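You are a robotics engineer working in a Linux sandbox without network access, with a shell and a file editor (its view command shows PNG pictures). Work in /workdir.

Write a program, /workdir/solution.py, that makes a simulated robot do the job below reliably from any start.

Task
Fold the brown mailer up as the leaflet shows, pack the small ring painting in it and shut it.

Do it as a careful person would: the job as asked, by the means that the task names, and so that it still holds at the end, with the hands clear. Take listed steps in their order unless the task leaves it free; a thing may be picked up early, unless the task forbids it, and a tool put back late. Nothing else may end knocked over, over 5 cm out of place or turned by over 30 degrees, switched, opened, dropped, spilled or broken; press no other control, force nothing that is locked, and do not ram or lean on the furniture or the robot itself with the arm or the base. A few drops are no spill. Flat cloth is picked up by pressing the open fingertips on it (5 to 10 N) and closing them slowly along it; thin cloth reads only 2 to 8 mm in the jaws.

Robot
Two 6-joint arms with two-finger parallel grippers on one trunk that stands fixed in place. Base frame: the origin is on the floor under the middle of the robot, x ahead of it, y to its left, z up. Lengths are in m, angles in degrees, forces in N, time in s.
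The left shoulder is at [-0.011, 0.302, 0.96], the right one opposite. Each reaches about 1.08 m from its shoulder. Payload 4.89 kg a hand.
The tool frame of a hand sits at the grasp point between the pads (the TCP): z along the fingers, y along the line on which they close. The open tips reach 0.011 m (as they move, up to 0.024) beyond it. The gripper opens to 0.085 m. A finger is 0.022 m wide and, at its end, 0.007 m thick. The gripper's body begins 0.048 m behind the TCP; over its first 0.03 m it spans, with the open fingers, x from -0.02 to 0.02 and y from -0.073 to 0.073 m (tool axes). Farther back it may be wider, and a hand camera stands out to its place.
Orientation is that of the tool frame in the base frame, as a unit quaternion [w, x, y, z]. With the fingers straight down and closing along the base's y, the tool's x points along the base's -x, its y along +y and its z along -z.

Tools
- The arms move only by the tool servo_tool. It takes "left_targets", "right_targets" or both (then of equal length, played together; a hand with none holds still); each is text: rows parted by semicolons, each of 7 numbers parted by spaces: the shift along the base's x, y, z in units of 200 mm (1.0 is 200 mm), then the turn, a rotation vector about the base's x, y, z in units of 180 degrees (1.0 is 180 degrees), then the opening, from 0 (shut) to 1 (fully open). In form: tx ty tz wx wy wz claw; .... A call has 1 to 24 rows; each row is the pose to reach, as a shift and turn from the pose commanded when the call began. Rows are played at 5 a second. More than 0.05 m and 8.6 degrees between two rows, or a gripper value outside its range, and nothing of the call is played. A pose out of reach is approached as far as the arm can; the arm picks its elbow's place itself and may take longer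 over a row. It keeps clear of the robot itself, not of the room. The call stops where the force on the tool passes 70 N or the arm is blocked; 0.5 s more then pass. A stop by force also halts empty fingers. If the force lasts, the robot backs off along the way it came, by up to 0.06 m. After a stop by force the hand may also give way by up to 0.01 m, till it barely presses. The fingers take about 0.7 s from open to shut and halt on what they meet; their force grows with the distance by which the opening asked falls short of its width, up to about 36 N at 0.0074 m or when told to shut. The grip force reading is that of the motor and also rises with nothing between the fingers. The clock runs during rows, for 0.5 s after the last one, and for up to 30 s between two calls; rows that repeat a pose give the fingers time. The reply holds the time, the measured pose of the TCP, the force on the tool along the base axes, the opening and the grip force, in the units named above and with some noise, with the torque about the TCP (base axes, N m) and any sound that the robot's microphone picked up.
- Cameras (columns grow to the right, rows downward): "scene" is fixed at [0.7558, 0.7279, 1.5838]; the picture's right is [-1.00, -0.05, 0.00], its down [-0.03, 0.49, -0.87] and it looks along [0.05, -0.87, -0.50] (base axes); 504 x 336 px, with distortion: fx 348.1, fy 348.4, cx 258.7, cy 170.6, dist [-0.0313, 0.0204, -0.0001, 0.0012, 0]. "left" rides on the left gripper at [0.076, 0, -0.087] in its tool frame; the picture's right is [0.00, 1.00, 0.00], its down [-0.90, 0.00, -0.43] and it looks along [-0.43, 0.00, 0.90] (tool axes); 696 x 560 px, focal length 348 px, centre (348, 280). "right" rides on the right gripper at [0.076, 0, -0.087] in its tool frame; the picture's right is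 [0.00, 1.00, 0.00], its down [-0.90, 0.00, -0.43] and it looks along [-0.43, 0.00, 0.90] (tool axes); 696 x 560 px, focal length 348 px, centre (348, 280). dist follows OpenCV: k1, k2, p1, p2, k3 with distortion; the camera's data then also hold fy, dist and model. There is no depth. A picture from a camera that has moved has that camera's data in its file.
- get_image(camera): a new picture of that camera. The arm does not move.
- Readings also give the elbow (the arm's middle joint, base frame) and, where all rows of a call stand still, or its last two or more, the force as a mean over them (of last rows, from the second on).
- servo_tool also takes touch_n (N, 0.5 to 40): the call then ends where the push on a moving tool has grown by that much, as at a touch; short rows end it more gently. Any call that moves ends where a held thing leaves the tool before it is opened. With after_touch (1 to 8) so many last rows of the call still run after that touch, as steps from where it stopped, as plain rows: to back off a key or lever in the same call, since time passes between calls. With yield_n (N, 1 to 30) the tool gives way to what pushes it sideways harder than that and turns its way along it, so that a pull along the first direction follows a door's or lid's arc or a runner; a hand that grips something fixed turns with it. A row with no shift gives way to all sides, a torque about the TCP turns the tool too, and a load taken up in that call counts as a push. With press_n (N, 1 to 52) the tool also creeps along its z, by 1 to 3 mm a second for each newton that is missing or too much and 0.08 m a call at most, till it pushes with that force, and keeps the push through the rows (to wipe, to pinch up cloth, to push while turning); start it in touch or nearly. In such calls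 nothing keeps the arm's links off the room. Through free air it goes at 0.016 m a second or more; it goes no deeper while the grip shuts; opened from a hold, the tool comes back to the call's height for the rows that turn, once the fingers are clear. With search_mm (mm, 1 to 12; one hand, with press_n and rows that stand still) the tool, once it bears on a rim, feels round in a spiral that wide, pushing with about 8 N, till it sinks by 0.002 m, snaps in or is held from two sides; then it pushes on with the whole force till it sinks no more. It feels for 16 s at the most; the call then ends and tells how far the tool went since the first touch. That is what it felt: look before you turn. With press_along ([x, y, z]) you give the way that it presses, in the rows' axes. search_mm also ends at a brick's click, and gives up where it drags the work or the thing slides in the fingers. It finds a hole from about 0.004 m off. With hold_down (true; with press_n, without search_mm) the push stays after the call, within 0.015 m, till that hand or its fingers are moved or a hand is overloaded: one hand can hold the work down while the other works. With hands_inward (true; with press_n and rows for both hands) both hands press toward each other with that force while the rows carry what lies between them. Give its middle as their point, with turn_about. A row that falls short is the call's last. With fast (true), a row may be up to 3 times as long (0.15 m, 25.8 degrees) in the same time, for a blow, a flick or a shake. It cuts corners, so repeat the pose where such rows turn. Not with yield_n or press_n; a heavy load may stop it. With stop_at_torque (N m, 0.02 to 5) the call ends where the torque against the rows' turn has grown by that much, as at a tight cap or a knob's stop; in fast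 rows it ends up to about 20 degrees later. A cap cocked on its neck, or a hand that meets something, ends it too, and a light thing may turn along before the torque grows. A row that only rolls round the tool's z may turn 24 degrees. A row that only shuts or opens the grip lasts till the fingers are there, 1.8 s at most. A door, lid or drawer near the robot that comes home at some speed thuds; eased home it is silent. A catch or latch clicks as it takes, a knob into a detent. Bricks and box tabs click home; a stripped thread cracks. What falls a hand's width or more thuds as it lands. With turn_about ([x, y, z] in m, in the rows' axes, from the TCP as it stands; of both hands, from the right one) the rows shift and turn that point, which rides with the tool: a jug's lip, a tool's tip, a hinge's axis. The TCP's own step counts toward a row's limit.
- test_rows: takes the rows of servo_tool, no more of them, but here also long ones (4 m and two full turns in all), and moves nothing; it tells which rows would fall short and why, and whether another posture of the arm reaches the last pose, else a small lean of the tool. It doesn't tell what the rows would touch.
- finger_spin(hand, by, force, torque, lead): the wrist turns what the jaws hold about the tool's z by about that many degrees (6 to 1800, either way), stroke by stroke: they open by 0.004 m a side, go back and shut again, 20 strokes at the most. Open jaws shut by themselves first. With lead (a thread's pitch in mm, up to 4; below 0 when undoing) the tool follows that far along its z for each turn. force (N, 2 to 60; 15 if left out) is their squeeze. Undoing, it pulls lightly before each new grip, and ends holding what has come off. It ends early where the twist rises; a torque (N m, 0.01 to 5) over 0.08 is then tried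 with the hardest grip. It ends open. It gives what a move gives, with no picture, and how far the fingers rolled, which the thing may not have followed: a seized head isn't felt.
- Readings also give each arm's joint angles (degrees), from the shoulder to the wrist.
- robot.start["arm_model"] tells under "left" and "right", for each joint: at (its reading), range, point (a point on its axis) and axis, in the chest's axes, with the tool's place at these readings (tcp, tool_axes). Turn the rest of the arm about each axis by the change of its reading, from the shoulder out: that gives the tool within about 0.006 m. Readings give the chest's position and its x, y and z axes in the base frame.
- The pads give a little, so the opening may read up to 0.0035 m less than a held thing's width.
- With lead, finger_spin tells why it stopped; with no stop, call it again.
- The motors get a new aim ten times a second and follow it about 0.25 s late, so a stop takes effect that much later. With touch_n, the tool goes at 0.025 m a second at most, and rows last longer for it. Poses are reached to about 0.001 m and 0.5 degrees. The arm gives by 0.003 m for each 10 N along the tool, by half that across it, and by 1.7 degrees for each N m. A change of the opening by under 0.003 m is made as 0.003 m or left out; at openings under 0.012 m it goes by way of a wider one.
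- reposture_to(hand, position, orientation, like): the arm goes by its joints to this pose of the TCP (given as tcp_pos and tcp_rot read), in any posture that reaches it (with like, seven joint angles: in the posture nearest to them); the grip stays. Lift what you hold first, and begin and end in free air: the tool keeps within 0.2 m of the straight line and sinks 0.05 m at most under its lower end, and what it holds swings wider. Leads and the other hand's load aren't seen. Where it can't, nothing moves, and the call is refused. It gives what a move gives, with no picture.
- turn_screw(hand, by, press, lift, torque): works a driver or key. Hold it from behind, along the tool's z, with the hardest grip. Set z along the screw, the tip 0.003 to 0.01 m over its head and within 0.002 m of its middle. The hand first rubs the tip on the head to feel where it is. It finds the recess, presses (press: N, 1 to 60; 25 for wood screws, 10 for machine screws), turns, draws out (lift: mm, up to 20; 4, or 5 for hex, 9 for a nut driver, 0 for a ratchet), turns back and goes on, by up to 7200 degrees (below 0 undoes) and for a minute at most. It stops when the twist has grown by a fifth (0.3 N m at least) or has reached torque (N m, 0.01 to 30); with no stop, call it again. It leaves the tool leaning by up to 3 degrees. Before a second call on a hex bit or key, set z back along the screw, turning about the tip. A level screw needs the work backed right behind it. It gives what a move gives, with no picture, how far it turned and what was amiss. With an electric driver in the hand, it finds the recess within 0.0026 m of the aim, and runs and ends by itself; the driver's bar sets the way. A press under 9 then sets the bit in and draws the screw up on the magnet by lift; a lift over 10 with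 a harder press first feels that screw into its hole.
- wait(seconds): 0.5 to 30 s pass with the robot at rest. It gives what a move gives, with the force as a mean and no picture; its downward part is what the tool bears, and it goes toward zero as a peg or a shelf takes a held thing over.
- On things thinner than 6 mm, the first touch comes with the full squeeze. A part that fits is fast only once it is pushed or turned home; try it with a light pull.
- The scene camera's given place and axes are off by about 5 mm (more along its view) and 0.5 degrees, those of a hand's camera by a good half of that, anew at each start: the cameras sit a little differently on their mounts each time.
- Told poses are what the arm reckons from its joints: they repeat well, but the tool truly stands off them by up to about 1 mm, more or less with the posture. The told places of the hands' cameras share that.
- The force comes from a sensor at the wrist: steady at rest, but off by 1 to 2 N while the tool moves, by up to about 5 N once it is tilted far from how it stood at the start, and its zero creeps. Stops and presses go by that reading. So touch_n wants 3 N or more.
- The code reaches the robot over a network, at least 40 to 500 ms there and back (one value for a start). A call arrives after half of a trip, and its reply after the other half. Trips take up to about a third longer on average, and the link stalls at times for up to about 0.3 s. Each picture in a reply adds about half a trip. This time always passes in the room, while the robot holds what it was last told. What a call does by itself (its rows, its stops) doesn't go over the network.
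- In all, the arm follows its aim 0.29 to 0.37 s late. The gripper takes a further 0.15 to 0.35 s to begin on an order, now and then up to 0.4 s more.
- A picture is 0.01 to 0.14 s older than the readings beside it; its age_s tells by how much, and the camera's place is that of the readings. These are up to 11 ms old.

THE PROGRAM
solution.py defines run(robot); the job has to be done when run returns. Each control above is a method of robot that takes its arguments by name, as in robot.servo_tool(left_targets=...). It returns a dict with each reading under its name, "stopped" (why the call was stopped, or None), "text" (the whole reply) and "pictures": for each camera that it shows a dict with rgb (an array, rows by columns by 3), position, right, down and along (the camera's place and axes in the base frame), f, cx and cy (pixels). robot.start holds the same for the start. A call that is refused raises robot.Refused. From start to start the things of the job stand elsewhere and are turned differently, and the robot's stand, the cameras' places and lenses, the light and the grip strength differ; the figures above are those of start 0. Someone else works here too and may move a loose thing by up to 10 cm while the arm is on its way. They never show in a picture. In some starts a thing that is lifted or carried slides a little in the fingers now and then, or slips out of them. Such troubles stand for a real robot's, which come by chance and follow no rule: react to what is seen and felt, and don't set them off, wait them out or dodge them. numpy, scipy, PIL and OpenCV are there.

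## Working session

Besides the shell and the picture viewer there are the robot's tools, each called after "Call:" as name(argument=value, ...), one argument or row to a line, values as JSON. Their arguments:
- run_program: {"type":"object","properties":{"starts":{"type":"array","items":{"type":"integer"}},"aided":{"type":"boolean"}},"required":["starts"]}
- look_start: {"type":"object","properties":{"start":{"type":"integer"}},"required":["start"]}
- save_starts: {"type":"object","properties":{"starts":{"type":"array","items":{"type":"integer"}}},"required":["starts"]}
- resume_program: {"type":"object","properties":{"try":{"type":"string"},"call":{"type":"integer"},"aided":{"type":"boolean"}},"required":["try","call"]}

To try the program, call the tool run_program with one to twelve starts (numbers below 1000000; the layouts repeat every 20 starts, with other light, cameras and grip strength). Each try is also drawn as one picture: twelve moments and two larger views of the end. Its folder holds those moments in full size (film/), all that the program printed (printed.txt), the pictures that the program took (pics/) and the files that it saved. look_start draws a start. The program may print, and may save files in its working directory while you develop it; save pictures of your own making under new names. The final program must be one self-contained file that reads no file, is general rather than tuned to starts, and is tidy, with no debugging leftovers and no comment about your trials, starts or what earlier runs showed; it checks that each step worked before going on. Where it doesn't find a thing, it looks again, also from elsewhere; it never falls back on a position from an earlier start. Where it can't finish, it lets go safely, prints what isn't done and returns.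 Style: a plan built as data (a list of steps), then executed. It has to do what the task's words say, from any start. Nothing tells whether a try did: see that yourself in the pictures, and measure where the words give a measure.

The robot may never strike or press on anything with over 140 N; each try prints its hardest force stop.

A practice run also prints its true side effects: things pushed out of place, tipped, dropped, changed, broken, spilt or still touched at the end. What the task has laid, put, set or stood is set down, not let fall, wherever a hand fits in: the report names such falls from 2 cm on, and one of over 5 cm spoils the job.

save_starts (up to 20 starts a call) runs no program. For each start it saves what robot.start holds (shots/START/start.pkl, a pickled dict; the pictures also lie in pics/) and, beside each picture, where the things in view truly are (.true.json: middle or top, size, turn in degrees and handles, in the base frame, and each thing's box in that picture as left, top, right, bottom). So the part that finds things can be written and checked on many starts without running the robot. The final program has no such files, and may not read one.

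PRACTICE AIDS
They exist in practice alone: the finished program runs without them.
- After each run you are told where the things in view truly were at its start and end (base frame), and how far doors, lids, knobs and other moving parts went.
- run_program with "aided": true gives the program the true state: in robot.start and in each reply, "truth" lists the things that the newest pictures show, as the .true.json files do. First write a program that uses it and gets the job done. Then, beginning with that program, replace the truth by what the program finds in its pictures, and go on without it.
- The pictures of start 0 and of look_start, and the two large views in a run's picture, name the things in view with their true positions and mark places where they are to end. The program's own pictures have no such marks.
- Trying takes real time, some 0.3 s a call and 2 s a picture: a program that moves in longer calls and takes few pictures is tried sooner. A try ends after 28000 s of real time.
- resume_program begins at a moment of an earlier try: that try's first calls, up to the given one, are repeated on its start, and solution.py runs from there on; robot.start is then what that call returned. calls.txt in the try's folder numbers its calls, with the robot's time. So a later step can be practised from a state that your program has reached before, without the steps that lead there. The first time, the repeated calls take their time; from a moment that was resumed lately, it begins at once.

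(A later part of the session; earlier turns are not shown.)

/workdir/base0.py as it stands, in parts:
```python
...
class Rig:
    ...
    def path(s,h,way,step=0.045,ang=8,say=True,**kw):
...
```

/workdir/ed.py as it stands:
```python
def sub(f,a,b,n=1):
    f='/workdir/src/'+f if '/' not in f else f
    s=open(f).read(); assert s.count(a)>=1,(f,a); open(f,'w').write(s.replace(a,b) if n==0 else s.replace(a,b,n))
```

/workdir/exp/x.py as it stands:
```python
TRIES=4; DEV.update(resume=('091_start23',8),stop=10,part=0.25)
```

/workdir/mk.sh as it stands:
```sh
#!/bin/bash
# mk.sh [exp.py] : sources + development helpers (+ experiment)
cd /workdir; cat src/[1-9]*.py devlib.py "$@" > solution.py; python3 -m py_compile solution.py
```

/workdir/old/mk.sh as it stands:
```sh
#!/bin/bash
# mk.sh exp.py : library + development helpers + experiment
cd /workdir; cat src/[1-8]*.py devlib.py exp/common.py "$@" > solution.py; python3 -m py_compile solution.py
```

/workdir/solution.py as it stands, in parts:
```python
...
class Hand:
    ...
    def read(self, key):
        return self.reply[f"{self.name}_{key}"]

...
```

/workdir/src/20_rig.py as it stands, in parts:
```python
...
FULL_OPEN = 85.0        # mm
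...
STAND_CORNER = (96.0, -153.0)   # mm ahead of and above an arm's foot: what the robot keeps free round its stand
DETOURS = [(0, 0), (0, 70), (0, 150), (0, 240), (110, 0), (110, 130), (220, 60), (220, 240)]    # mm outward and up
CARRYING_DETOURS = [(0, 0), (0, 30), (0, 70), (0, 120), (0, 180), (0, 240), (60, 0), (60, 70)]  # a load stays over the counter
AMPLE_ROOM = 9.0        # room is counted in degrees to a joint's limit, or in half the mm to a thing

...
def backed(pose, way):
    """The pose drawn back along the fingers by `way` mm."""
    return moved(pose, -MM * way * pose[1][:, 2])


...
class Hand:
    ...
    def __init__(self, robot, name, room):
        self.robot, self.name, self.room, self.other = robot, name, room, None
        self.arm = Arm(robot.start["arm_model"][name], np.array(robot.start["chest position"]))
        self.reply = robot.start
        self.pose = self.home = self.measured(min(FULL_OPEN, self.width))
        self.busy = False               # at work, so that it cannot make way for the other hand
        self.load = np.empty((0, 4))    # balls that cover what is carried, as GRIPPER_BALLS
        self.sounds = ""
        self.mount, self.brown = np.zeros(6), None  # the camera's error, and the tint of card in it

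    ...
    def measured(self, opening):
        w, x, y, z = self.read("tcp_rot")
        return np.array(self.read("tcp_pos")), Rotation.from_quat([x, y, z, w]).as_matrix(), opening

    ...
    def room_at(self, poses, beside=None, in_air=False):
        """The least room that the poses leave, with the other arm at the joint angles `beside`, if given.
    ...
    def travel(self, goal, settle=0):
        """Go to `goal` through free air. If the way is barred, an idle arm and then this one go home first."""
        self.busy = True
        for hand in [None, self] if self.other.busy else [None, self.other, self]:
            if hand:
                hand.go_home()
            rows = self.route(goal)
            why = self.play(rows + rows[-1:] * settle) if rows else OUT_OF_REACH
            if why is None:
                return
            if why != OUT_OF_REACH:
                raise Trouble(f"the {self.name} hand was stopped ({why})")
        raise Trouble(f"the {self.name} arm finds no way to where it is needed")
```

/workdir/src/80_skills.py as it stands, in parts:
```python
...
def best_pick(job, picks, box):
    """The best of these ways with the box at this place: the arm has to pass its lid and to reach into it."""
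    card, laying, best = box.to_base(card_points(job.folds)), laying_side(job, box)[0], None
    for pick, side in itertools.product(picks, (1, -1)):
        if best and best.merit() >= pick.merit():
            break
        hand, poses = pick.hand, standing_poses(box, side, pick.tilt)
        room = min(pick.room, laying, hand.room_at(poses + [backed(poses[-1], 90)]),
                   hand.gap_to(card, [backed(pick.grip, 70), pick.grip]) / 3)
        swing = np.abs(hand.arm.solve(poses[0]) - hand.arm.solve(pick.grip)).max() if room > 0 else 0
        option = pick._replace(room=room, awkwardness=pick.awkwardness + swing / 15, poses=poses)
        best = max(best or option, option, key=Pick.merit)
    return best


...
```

```bash
cd /workdir && cat fake.py && cat carry.py carryall.sh fakeall.sh && cat src/50_poses.py | sed -n '120,189p'
```

```text
from lib import *
import sys
class Fake:
    "kinematics only"
    class Refused(Exception): pass
    def __init__(s,k):
        s.start=startdata(k); s.t=0; s.state=dict(s.start); s.calls=0; s.pics=0; s.least={}
        s.arms={n:Arm(s.start['arm_model'][n],np.array(s.start['chest position'])) for n in ('left','right')}
        s.j={n:np.array(s.start[n+'_joint angles'])[s.arms[n].used] for n in s.arms}; s.bad=[]; s.job=None; s.gap=999; s.slack=999; s.cg=999
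    def servo_tool(s,**kw):
        r={k:v for k,v in s.state.items() if k.startswith(('left_','right_','chest'))}; r['stopped']=None; s.calls+=1
        for n,a in s.arms.items():
            if n+'_targets' not in kw: continue
            p0,R0,_,_=a.forward(s.j[n]); rows=[[float(x) for x in t.split()] for t in kw[n+'_targets'].split(';')]
            assert len(rows)<=24
            if kw.get('touch_n',9)<9: rows[-1]=[x*0.5 for x in rows[-1][:6]]+rows[-1][6:]; r['stopped']='touch'
            o='left' if n=='right' else 'right'; ob=s.arms[o].body(s.j[o])
            for x in rows:
                j=a.solve((p0+0.2*np.array(x[:3]),from_rotvec(np.pi*np.array(x[3:6]))@R0))
                if j is None or np.abs(j-s.j[n]).max()>60 or a.slack(j)<-3: r[n+' hand out of reach']='fake %s'%(None if j is None else j.round()); break
                s.j[n]=j; b=a.body(j); s.ride(n,a,j,b,x[6]); s.slack=min(s.slack,a.slack(j)); s.gap=min(s.gap,(distance.cdist(b,ob)/MM-BODY_RADII[:,None]-BODY_RADII).min()); s.cg=min(s.cg,s.job.room.gap_to_counter(b[3:],BODY_RADII[3:])); s.tg=min(s.tg,s.job.room.gap_to_things(b[3:-7],BODY_RADII[3:-7]))
            s.t+=0.2*len(rows)+0.9
            p,R,_,_=a.forward(s.j[n]); q=Rotation.from_matrix(R).as_quat(); w=rows[-1][6]*0.085
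            r[n+'_tcp_pos']=p; r[n+'_tcp_rot']=q[[3,0,1,2]]; r[n+'_gripper_width']=max(w,s.thick); r[n+'_joint angles']=np.insert(s.j[n],2,0); r[n+'_ft_force']=[0,0,17]
        r['heard']='click'; r['t']=s.t; s.state=r; return r
    thick=0.003; held=None; rg=999
    def ride(s,n,a,j,b,w):
        import sys
        f=sys._getframe(2); names=[]
        while f: names.append(f.f_code.co_name); f=f.f_back
        if 'stroke' not in names or w>0.01 or 'travel' in names or 'go_home' in names: s.held=None; return
        p,R,_,_=a.forward(j)
        if s.held is None: s.held=(s.job.room.things['mailer']-p)@R
        s.rg=min(s.rg,(distance.cdist(b[3:-7],p+s.held@R.T).min(axis=1)/MM-BODY_RADII[3:-7]).min())
G=globals()
def survey_(job):
    S=pickle.load(open(f'/workdir/shots/{job.robot.k}/survey.pkl','rb')); job.room.edge=Frame(*S['E']); job.note_mailer(S['box']); job.note_painting({**S['painting'],'heel':0.0})
    job.ground=Ground.__new__(Ground); job.ground.edge=job.edge; job.ground.gaps=S['gaps']; job.height_felt=True; job.robot.job=job
def pic_(job,*a): job.robot.pics+=1
Job.look_for_painting=lambda job: [job.view_of(painting_pose(job.painting)[0],a,380) for a in (-90,0)]
Job.picture=pic_
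def rec_(job,view,hoped):
    f={**job.folds,**hoped}
    if ('front ear',1) in f and not any(k[0]=='inner' for k in f): f.update(front=72,back=64)
    job.note_mailer(state_of(job.box,f)); return True
Job.recognise=rec_
Job.confirm=pic_
_th=take_hold
def take_hold_(job,hand,pose,o,s,thing='mailer'):
    job.robot.thick=0.003 if thing=='mailer' else 0.017; _th(job,hand,pose,o,s,thing)
_st=stroke
def stroke_(job,goal):
    a=job.box; job.robot.track=[]; _st(job,goal); b=job.box; f=lambda x:'(%d,%d,%d)'%(*job.edge.to_local(x.origin)[:2],wrap(x.yaw-job.edge.yaw))
    job.robot.notes.append(f(b)+'g%d'%job.ground.gap(job.room.things['mailer']))
import lib
_pp=best_pick
def pp_(job,*a):
    x=_pp(job,*a); job.robot.pick='%s%d/%d room %.0f'%(x[0].name[0],x[1],x[2][2],x.room); return x
lib.best_pick=pp_
_tr=Hand.travel
def travel_(h,goal,*a,**k):
    try: _tr(h,goal,*a,**k)
    except Trouble:
        if os.environ.get('WHY'): explain(h,[h.pose,goal]); explain(h.other,[h.other.pose])
        raise
Hand.travel=travel_
lib.take_hold=take_hold_; lib.stroke=stroke_
def fake(k,upto=99,quiet=False):
    r=Fake(k); r.k=k; r.notes=[]; job=Job(r); survey_(job); t=time.time(); out=[]
    for i,step in enumerate(PLAN[1:upto],1):
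        r.gap=r.slack=r.cg=r.tg=999; r.thick=0.003
        try:
            if step.station: bring(job,step.station(job))
            r.tg=999
            step.action(job,*step.arguments); job.look(step.folds)
        except Trouble as e:
            out.append('FAIL %d %s: %s'%(i,step.name,e)); break
        if r.gap<25 or r.slack<3 or r.cg<4: out.append('%d:arms %.0f slack %.0f counter %.0f'%(i,r.gap,r.slack,r.cg))
        if r.tg<(10 if i!=8 else 99): out.append('%d:THING %.0f'%(i,r.tg))
        if r.rg<17: out.append('%d:RIDE %.0f'%(i,r.rg))
        r.rg=999
        if step.action is stand_painting: r.notes.append('P%s'%r.pick)
        if step.action is lay_painting: job.note_painting(state_of(job.box,dict(lean=0,heel=0)))
        if step.action is shut_lid: job.view_of(job.box.at(0, 0, WALL), job.box.yaw - job.edge.yaw + 135, 380, (42, 54)); out.append('cam %s'%job.box.to_local(job.right.pose[0]+job.right.pose[1]@CAMERA_PLACE).round())
    print(k,'t=%.0f calls %d pics %d cpu %.0f'%(r.t,r.calls,r.pics,time.time()-t),' '.join(r.notes),'|','; '.join(out),flush=True)
    return job
if __name__=='__main__':
    for k in map(int,sys.argv[1:]): fake(k)
from fake import *
import fake as F
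_route=Hand.route
def route_(h,goal):
    rows=_route(h,goal)
    if len(h.load) and rows:
        c=np.array([h.room.edge.to_local(p[0]+MM*p[1]@h.load[:,:3].mean(0)) for p in rows])
        print('   %s n%d v %d..%d z %d'%(h.name[0],len(rows),c[:,1].min(),c[:,1].max(),c[:,2].max()),'room %.0f'%h.room_at(densify(h.pose,rows,shift=0.025),h.other.joints,True),end='')
    return rows
Hand.route=route_
import io,contextlib
for k in map(int,sys.argv[1:]):
    b=io.StringIO()
    with contextlib.redirect_stdout(b): fake(k,9)
    t=b.getvalue(); print(k,t[:t.index('%d t='%k)],'FAIL' if 'FAIL' in t else '',end=' |')
cd /workdir; (./py carry.py 0 1 2 3 4 5 6 7 8 10 > /tmp/a.txt 2>&1 & ./py carry.py 11 12 13 14 15 16 17 18 19 > /tmp/b.txt 2>&1; wait); cat /tmp/a.txt /tmp/b.txt | tr -s ' '; echo
#!/bin/bash
cd /workdir; ./py fake.py 0 1 2 3 4 5 6 7 8 9 > /tmp/f1.txt 2>&1 & 
cd /workdir; ./py fake.py 10 11 12 13 14 15 16 17 18 19 > /tmp/f2.txt 2>&1; wait; cat /tmp/f1.txt /tmp/f2.txt | sed 's/calls [0-9]* pics [0-9]* //'
def painting_descent(box, side):
    """The painting's upper edge rests on one pad and slides down it while the hand comes upright."""
    poses = []
    for v, angle, pitch, opening, overlap in ((44, 45, 48, 21, 17), (46, 40, 57, 29, 14), (48, 34, 67, 37, 11),
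                                              (50, 28, 76, 45, 9), (52, 22, 83, 52, 7), (53, 17, 87, 57, 5),
                                              (58, 12, 90, 62, 2)):
        edge = box.at(0, v, CARD) + MM * PAINTING_HEIGHT * dipping(-box.v, -angle)
        fingers, across = dipping(box.v, pitch), dipping(box.v, pitch - 90)
        poses.append(tip_pose(edge + MM * (overlap * fingers + opening / 2 * across),
                              tool_axes(fingers, -side * box.u), opening))
    return poses


WING_STYLES = {1: (25, 45), -1: (10, 15)}   # side -> the holding hand's lean and the pushing hand's dip


def lid_hold(box, side):
    """The upright lid held from above, leaning away from the wing on `side`."""
    return pinch(box, "lid", UPRIGHT, (-15 * side, 223), -90 + side * WING_STYLES[side][0], -side)


def wing_push(box, side, angle, gap=0.0):
    pitch = WING_STYLES[side][1]
    u, v = sweep((LID_U, BASE_V), 31, angle, pitch, gap)
    return tip_pose(box.at(side * u, v, 120), tool_axes(dipping(-side * box.u, pitch), -box.v))


def tray_hold(box):
    return pinch(box, "front", UPRIGHT, (-42, -93), 60, 1)


def flap_pinch(box, lid, flap):
    return pinch(box, "flap", {**UPRIGHT, "lid": lid, "flap": flap}, (0, FLAP_HINGE_V + 10), -90, 1)


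def roof_points(box, lid, flap):
    """Where the rear fingertip meets the lid, and the front one the flap, from outside."""
    placed = fold({**UPRIGHT, "lid": lid, "flap": flap})
    return [box.to_base(placed[name][0] @ [0, FLAP_HINGE_V + way, 0] + placed[name][1])
            for name, way in (("lid", -46), ("flap", 28))]


def roof_pose(box, lid, flap):
    """The open fingers astride the flap's crease: their opening sets the flap's angle, their place the lid's."""
    rear, front = roof_points(box, lid, flap)
    return tip_pose((rear + front) / 2, tool_axes(cross(box.u, front - rear), box.u),
                    np.linalg.norm(rear - front) / MM)


def one_finger(box, point, finger, pitch, opening):
    """The rear (-1) or front (+1) fingertip on `point`, the hand dipping toward the front."""
    return tip_pose(point - finger * MM * opening / 2 * dipping(-box.v, pitch - 90),
                    tool_axes(dipping(-box.v, pitch), box.u), opening)


def lid_tuck(box, start=0.0):
    """Catch the flap, bend it under the lid and bring the lid down till the flap is behind the front wall."""
    def since(lid):
        return start + lid * (1 - start / 77)

    caught = [one_finger(box, roof_points(box, since(lid), flap)[1] + MM * gap * dipping(box.v, -55 - start),
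                         1, pitch + 0.75 * start, 70)
              for lid, flap, pitch, gap in ((0, 55, 66, 25), (0, 55, 66, 2), (14, 62, 62, 0))]
    bent = [roof_pose(box, since(lid), flap) for lid, flap in
            ((22, 75), (24, 90), (25, 105), (26, 122), (45, 122), (65, 122), (77, 120))]
    return caught + bent + [lid_press(box, 77, 98, 54), lid_press(box, 77)]


def lid_press(box, lid, pitch=90, opening=70):
    return one_finger(box, roof_points(box, lid, 90)[0], -1, pitch, opening)
```

```bash
cd /workdir && cat > /tmp/e.py <<'EOF'
import sys; sys.path.insert(0,'/workdir')
from ed import sub
sub('src/80_skills.py',"""        room = min(pick.room, laying, hand.room_at(poses + [backed(poses[-1], 90)]),
""","""        room = min(pick.room, laying, hand.room_at(poses + [backed(poses[-1], 90)], hand.other.home_joints),
""")
sub('src/20_rig.py',"""        self.pose = self.home = self.measured(min(FULL_OPEN, self.width))
""","""        self.pose = self.home = self.measured(min(FULL_OPEN, self.width))
        self.home_joints = self.joints
""")
sub('src/20_rig.py',"""        \"\"\"Go to `goal` through free air. If the way is barred, an idle arm and then this one go home first.\"\"\"
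        self.busy = True
        for hand in [None, self] if self.other.busy else [None, self.other, self]:
""","""        \"\"\"Go to `goal` through free air. If the way is barred, an idle arm and then an empty one go home first.\"\"\"
        self.busy = True
        for hand in [None] + [self.other] * (not self.other.busy) + [self] * (not len(self.load)):
""")
sub('src/20_rig.py',"""DETOURS = [(0, 0), (0, 70), (0, 150), (0, 240), (110, 0), (110, 130), (220, 60), (220, 240)]    # mm outward and up
CARRYING_DETOURS = [(0, 0), (0, 30), (0, 70), (0, 120), (0, 180), (0, 240), (60, 0), (60, 70)]  # a load stays over the counter
""","""# Ways round what lies between two poses, in mm outward and up. A load is kept over the counter.
DETOURS = [(0, 0), (0, 70), (0, 150), (0, 240), (110, 0), (110, 130), (220, 60), (220, 240)]
CARRYING_DETOURS = [(0, 0), (0, 30), (0, 70), (0, 120), (0, 180), (0, 240), (60, 0), (60, 70)]
""")
EOF
python3 /tmp/e.py && bash carryall.sh && ./fakeall.sh
```

```text
0 r n15 v 65..172 z 239 room 9 |1 r n11 v 104..134 z 189 room 11 |2 l n11 v 106..166 z 145 room 8 |3 l n11 v 106..127 z 145 room 9 |4 r n13 v 106..128 z 149 room 10 |5 r n10 v 104..105 z 149 room 10 |6 r n13 v 106..129 z 149 room 11 |7 r n18 v 99..112 z 149 room 8 |8 l n9 v 106..141 z 145 room 9 |10 r n13 v 106..116 z 149 room 11 |11 l n45 v 12..184 z 189 room 9 |12 r n13 v 103..133 z 149 room 8 |13 l n49 v 114..204 z 119 room 9 |14 r n20 v 104..168 z 185 room 11 |15 r n10 v 103..165 z 149 room 10 |16 l n41 v 65..111 z 149 room 9 |17 r n13 v 106..114 z 149 room 9 |18 r n9 v 106..134 z 149 room 11 |19 r n23 v 44..165 z 189 room 8 |
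0 t=576 cpu 9 (-51,70,-90)g93 (-51,69,90)g67 (-51,69,-90)g143 (8,99,0)g140 Pr60/62 room 9 (98,69,60)g156 | 7:THING -12; 8:THING 38; 12:arms 18 slack 22 counter 38; cam [-220.  127.  335.]
1 t=585 cpu 11 (39,44,-64)g62 (25,69,-90)g86 (25,69,90)g43 (25,69,-90)g137 (85,140,0)g140 Pr30/50 room 9 (85,70,60)g192 | 7:THING -10; 8:THING 31; 12:arms 18 slack 21 counter 38; cam [-220.  127.  335.]
2 t=597 cpu 10 (14,32,-50)g99 (26,70,-90)g149 (26,70,90)g124 (26,70,-90)g218 (86,140,-30)g200 Pl50/56 room 9 (86,69,60)g264 | 7:THING -11; 8:THING 80; 9:THING 10; 12:arms 19 slack 21 counter 38; cam [-220.  127.  335.]
3 t=597 cpu 10 (56,31,-48)g118 (20,70,-90)g140 (20,70,90)g97 (20,70,-90)g193 (80,140,-30)g202 Pl40/50 room 9 (80,70,60)g226 | 7:THING -11; 8:THING 81; 9:THING 10; 12:arms 20 slack 20 counter 38; cam [-220.  127.  335.]
4 t=637 cpu 13 (62,25,40)g107 (35,13,-14)g119 (19,49,-69)g112 (25,70,-90)g101 (25,70,90)g142 (25,70,-90)g238 (85,140,-30)g180 Pr30/56 room 9 (85,69,60)g220 | 7:THING -10; 8:THING 39; 9:THING 10; 12:arms 19 slack 21 counter 38; cam [-220.  127.  335.]
5 t=592 cpu 11 (69,32,-49)g95 (22,70,-90)g103 (22,70,90)g59 (22,70,-89)g156 (82,139,0)g171 Pr30/50 room 9 (82,69,60)g188 | 7:THING -9; 8:THING 32; 12:arms 16 slack 20 counter 37; cam [-220.  127.  335.]
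6 t=615 cpu 13 (-7,19,-29)g68 (-10,49,-69)g38 (-2,69,-90)g26 (-2,69,90)g114 (-2,69,-90)g210 (57,140,-30)g107 Pr30/50 room 9 (87,70,60)g116 | 7:THING -11; 8:THING 30; 9:THING 10; 12:arms 19 slack 21 counter 38; cam [-220.  127.  335.]
7 t=594 cpu 13 (0,50,-69)g98 (10,70,-90)g114 (10,70,90)g87 (10,70,-90)g183 (70,139,0)g198 Pr40/50 room 9 (100,69,60)g203 | 7:THING -10; 8:THING 81; 9:THING 10; 12:arms 19 slack 22 counter 38; cam [-220.  127.  335.]
8 t=577 cpu 9 (-62,70,-90)g87 (-62,70,90)g75 (-62,70,-90)g168 (-2,140,-30)g167 Pl60/50 room 9 (87,69,60)g117 | 7:THING -13; 8:THING 80; 9:THING 10; 12:arms 19 slack 21 counter 38; cam [-220.  127.  335.]
9 t=21 cpu 7  | FAIL 2 fold the front wall up: the left arm finds no way to where it is needed
10 t=573 cpu 10 (68,69,90)g195 (68,69,-90)g265 (128,140,-30)g136 Pr40/50 room 9 (158,70,75)g160 | 7:THING -6; 8:THING 30; 9:THING 10; 12:arms 15 slack 27 counter 38; cam [-180.  180.  335.]
11 t=590 cpu 11 (13,70,-90)g112 (13,70,90)g151 (13,70,-90)g238 (33,99,-30)g221 Pl50/50 room 9 (103,70,60)g201 | 7:THING -11; 8:THING 80; 9:THING 10; 12:arms 19 slack 22 counter 38; cam [-220.  127.  335.]
12 t=598 cpu 11 (60,22,-35)g41 (24,49,-69)g44 (11,70,-90)g62 (11,69,90)g20 (11,69,-90)g113 (71,139,0)g111 Pr40/56 room 9 (101,69,60)g183 | 7:THING -11; 8:THING 81; 9:THING 9; 12:arms 20 slack 22 counter 38; cam [-220.  127.  335.]
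13 t=598 cpu 6 (-67,70,-90)g94 (-67,70,90)g108 (-67,70,-90)g187 (-7,139,-30)g173 Pl70/85 room 6 (82,69,60)g124 | 7:THING -12; 8:THING 78; 9:THING 10; 12:arms 18 slack 20 counter 38; cam [-220.  127.  335.]
14 t=589 cpu 12 (28,32,-49)g62 (14,70,-90)g105 (14,69,90)g62 (14,69,-90)g156 (74,140,0)g153 Pr40/50 room 9 (104,70,60)g232 | 7:THING -11; 8:THING 81; 9:THING 10; 12:arms 19 slack 22 counter 38; cam [-220.  127.  335.]
15 t=579 cpu 8 (28,70,-90)g110 (28,70,90)g73 (28,70,-90)g159 (88,140,0)g156 Pr20/56 room 9 (88,69,60)g224 | 7:THING -11; 8:THING 38; 9:THING 9; 12:arms 21 slack 21 counter 38; cam [-220.  127.  335.]
16 t=622 cpu 11 (49,22,-34)g149 (28,49,-69)g139 (24,70,-90)g136 (24,70,90)g136 (24,70,-90)g216 (84,100,-30)g199 Pl50/56 room 9 (84,70,60)g265 | 7:THING -9; 8:THING 80; 12:arms 18 slack 20 counter 38; cam [-220.  127.  335.]
17 t=588 cpu 10 (-63,49,-69)g115 (-52,69,-90)g126 (-52,69,90)g114 (-52,69,-90)g209 (47,139,-30)g167 Pr40/50 room 9 (97,70,60)g156 | 7:THING -13; 8:THING 44; 9:THING 10; 12:arms 20 slack 22 counter 38; cam [-220.  127.  335.]
18 t=596 cpu 10 (34,49,-69)g73 (15,70,-90)g86 (15,69,90)g43 (15,69,-90)g137 (75,139,-30)g148 Pr30/50 room 9 (105,69,60)g204 | 7:THING -11; 8:THING 28; 9:THING 10; 12:arms 19 slack 22 counter 38; cam [-220.  127.  335.]
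19 t=613 cpu 13 (69,13,11)g113 (30,22,-35)g48 (14,49,-69)g73 (13,70,-90)g104 (13,70,90)g61 (13,70,-90)g155 (73,139,0)g160 Pr40/50 room 9 (103,70,60)g230 | 7:THING -11; 8:THING 81; 9:THING 10; 12:arms 20 slack 22 counter 38; cam [-220.  127.  335.]
```

```bash
cd /workdir && cp -r src bak/src_095 && echo TRIES=3 > exp/x.py; ./mk.sh exp/log.py exp/x.py; python3 -c "import ast;ast.parse(open('solution.py').read())"; cat exp/log.py
```

```text
# ---- development: logging
ONLY[:]=[]
NAMES={'front':'front wall','back':'back wall','lid':'lid','flap':'tuck flap'}
for _s,_n in ((1,'right'),(-1,'left')):
    for _a,_b in (('front ear','front ear'),('back ear','back ear'),('outer','outer wall'),('top','wall top'),('inner','inner wall'),('wing','lid wing')): NAMES[_a,_s]=_n+' '+_b
def truefolds(r):
    T=things(r); return {k:T['brown mailer '+n]['now'] for k,n in NAMES.items() if 'brown mailer '+n in T}
DEV=dict(step='',n=0,truth=None,calls=0)
def note(*a):
    with open('log.txt','a') as f: print(*a,file=f)
def keep_state(job):
    return dict(box=job.box,folds=dict(job.folds),painting=job.painting,locked=dict(job.locked),edge=job.room.edge,things=dict(job.room.things),ground=job.ground,stations=dict(job.stations),felt=job.height_felt)
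def plain(x):
    if isinstance(x,Frame): return ('Frame',x.origin,x.yaw)
    if isinstance(x,Ground): return ('Ground',x.edge.origin,x.edge.yaw,x.gaps)
    if isinstance(x,dict): return {k:plain(v) for k,v in x.items()}
    return x
def unplain(x):
    if isinstance(x,tuple) and x and isinstance(x[0],str) and x[0]=='Frame': return Frame(*x[1:])
    if isinstance(x,tuple) and x and isinstance(x[0],str) and x[0]=='Ground':
        g=Ground.__new__(Ground); g.edge=Frame(*x[1:3]); g.gaps=x[3]; return g
    if isinstance(x,dict): return {k:unplain(v) for k,v in x.items()}
    return x
def _picture(job):
    import sys
    hand=job.right
    r=job.robot.get_image(camera=hand.name); pic=r['pictures'][hand.name]; DEV['truth']=r; DEV['calls']+=1
    f=sys._getframe(1); tag=f.f_code.co_name; tag=f.f_back.f_code.co_name if tag=='view_of' else tag
    st=keep_state(job); st.pop('ground'); st.pop('things')
    e=dict(pic=dict(pic),truth=r.get('truth'),hand=hand.name,tag=tag,step=DEV['step'],mount=hand.mount.copy(),brown=job.right.brown,state=plain(st),t=max(h.reply['t'] for h in (job.left,job.right)),
           L={k:v for k,v in job.left.reply.items() if k.startswith('left_')},R={k:v for k,v in job.right.reply.items() if k.startswith('right_')})
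    pickle.dump(e,open('p%03d.pkl'%DEV['n'],'wb')); 
    T=things(r) if r.get('truth') else {}
    note(' pic %d %s'%(DEV['n'],tag),angles(r) if T and tag=='look' and DEV.get('angles') else ''); DEV['n']+=1
    return View(pic,hand)
Job.picture=_picture
class Spy:
    def __init__(s,robot): s.robot=robot; s.start=robot.start; s.Refused=robot.Refused; s.get_image=robot.get_image; s.wait=robot.wait; s.test_rows=robot.test_rows; s.job=None
    def servo_tool(s,**kw):
        import sys
        r=s.robot.servo_tool(**kw); DEV['calls']+=1; n='left' if 'left_targets' in kw else 'right'; f=sys._getframe(1); names=[]
        while f and len(names)<5: names.append(f.f_code.co_name+(':%d'%f.f_lineno if len(names)>=1 else '')); f=f.f_back
        names=[x for x in names if not x.startswith(('play','_carry','carry_out','run'))]
        h=getattr(s.job,n); old=h.reply; h.reply=r; b=s.job.box; F=h.force; t=h.tip; w=h.width; h.reply=old
        extra={k:v for k,v in r.items() if ('reach' in k or not k.startswith(('left','right','chest'))) and k not in('text','t','truth','pictures','stopped') and not k.startswith(('hardest','stops so'))}
        note('  %d t%.0f %s'%(DEV['calls'],r['t'],n[0]),'/'.join(x.split(':')[0] for x in names[:3][::-1]),b.to_local(t).round(1) if b else '','w%.1f'%w,(F@b.axes).round(1) if b else '',' '.join((k[:50]+':'+str(v)[:90*('reach' in k or 'heard' in k)]) for k,v in extra.items()),(r['stopped'] or '')[:70]*(not extra))
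        if any(p in x for p in DEV.get('peek',()) for x in names):
            T={}
            for c in DEV.get('cams',('right',)): T.update(things(s.robot.get_image(camera=c))); DEV['calls']+=1
            q={'truth':list(T.values())}; note('      ',angles(q).split('([')[0],'box %s %.1f tilt %s'%(b.to_local(truebox(q).origin)[:2].round(1),wrap(truebox(q).yaw-b.yaw),T['brown mailer'].get('tilt')) if 'brown mailer' in T else '',
                 (b.to_local(T['small ring painting']['centre']).round(0),T['small ring painting']['tilt']) if 'small ring painting' in T and 'painting' in DEV['step'][1] else '')
        return r
_carry_out=carry_out
def carry_out(job,step):
    i=PLAN.index(step); DEV['step']=(i,step.name); note('STEP',i,step.name,'calls',DEV['calls'])
    pickle.dump(dict(state=plain(keep_state(job)),calls=DEV['calls'],n=DEV['n'],hands={h.name:dict(pose=h.pose,home=h.home,mount=h.mount,brown=h.brown) for h in (job.left,job.right)},
                     model={k:job.robot.start[k] for k in ('arm_model','chest position')}),open('step%02d.pkl'%i,'wb'))
    if i>=DEV.get('stop',99): return True
    return _carry_out(job,step)
_print=print
def print(*a,**k):
    _print(*a,**k)
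    if 'file' not in k: note('PRINT',*a)
_Job_init=Job.__init__
def _init(job,robot):
    spy=Spy(robot); spy.job=job
    if 'resume' in DEV:
        S=pickle.load(open('/workdir/runs/%s/step%02d.pkl'%DEV['resume'],'rb')); r=robot.wait(seconds=0.5); spy.start={**r,**S['model']}
    _Job_init(job,spy)
    if 'resume' in DEV:
        s=unplain(S['state']); job.box,job.folds,job.painting,job.locked,job.room.edge,job.room.things,job.ground,job.stations,job.height_felt=[s[k] for k in ('box','folds','painting','locked','edge','things','ground','stations','felt')]
        for h in (job.left,job.right): h.__dict__.update(S['hands'][h.name])
        DEV['calls']=S['calls']+1; DEV['n']=S['n']
        global carry_out
        inner=carry_out; carry_out=lambda job,step: True if PLAN.index(step)<DEV['resume'][1] else inner(job,step)
Job.__init__=_init

def short(k): return k if isinstance(k,str) else {'front ear':'fe','back ear':'be'}.get(k[0],k[0])+'+-'[k[1]<0]
def _T():
    r=DEV['truth']; return things(r) if r and r.get('truth') else {}
_find_mailer=find_mailer
def find_mailer(view,evidence,last,hoped,locked,turns):
    st,share=_find_mailer(view,evidence,last,hoped,locked,turns); txt=''; tf={}
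    if 'brown mailer' in _T():
        b=truebox(DEV['truth']); tf=truefolds(DEV['truth']); txt='err %s y%.1f'%(b.to_local(frame_of(st).origin).round(1),wrap(st['yaw']-b.yaw))
    note('  SEE %.0f%%'%(100*share),txt,'moved %s y%.0f'%(frame_of(last).to_local(frame_of(st).origin)[:2].round(0),wrap(st['yaw']-last['yaw'])),
         ' '.join('%s %.0f%s'%(short(k),a,'/%.0f'%tf[k] if k in tf else '') for k,a in st.items() if k in PANELS and k not in locked))
    return st,share
_agreement=agreement
def agreement(*a):
    x=_agreement(*a); note('  AGREE %.0f%%'%(100*x)); return x
def _perr(st):
    p=_T().get('small ring painting')
    return None if st is None else 'lean %.0f heel %.0f'%(st['lean'],st['heel'])+(' err %s y%.1f tilt %s'%(Frame(p['centre'],p['yaw']).to_local(painting_pose(st)[0]).round(1),wrap(2*(st['yaw']-p['yaw']))/2,p['tilt']) if p else '')
_find_painting,_find_packed=find_painting,find_packed
def find_painting(*a):
    st,share=_find_painting(*a); note('  PAINT %.0f%%'%(100*share),_perr(st)); return st,share
def find_packed(*a):
    st=_find_packed(*a); note('  PACKED',_perr(st)); return st
```

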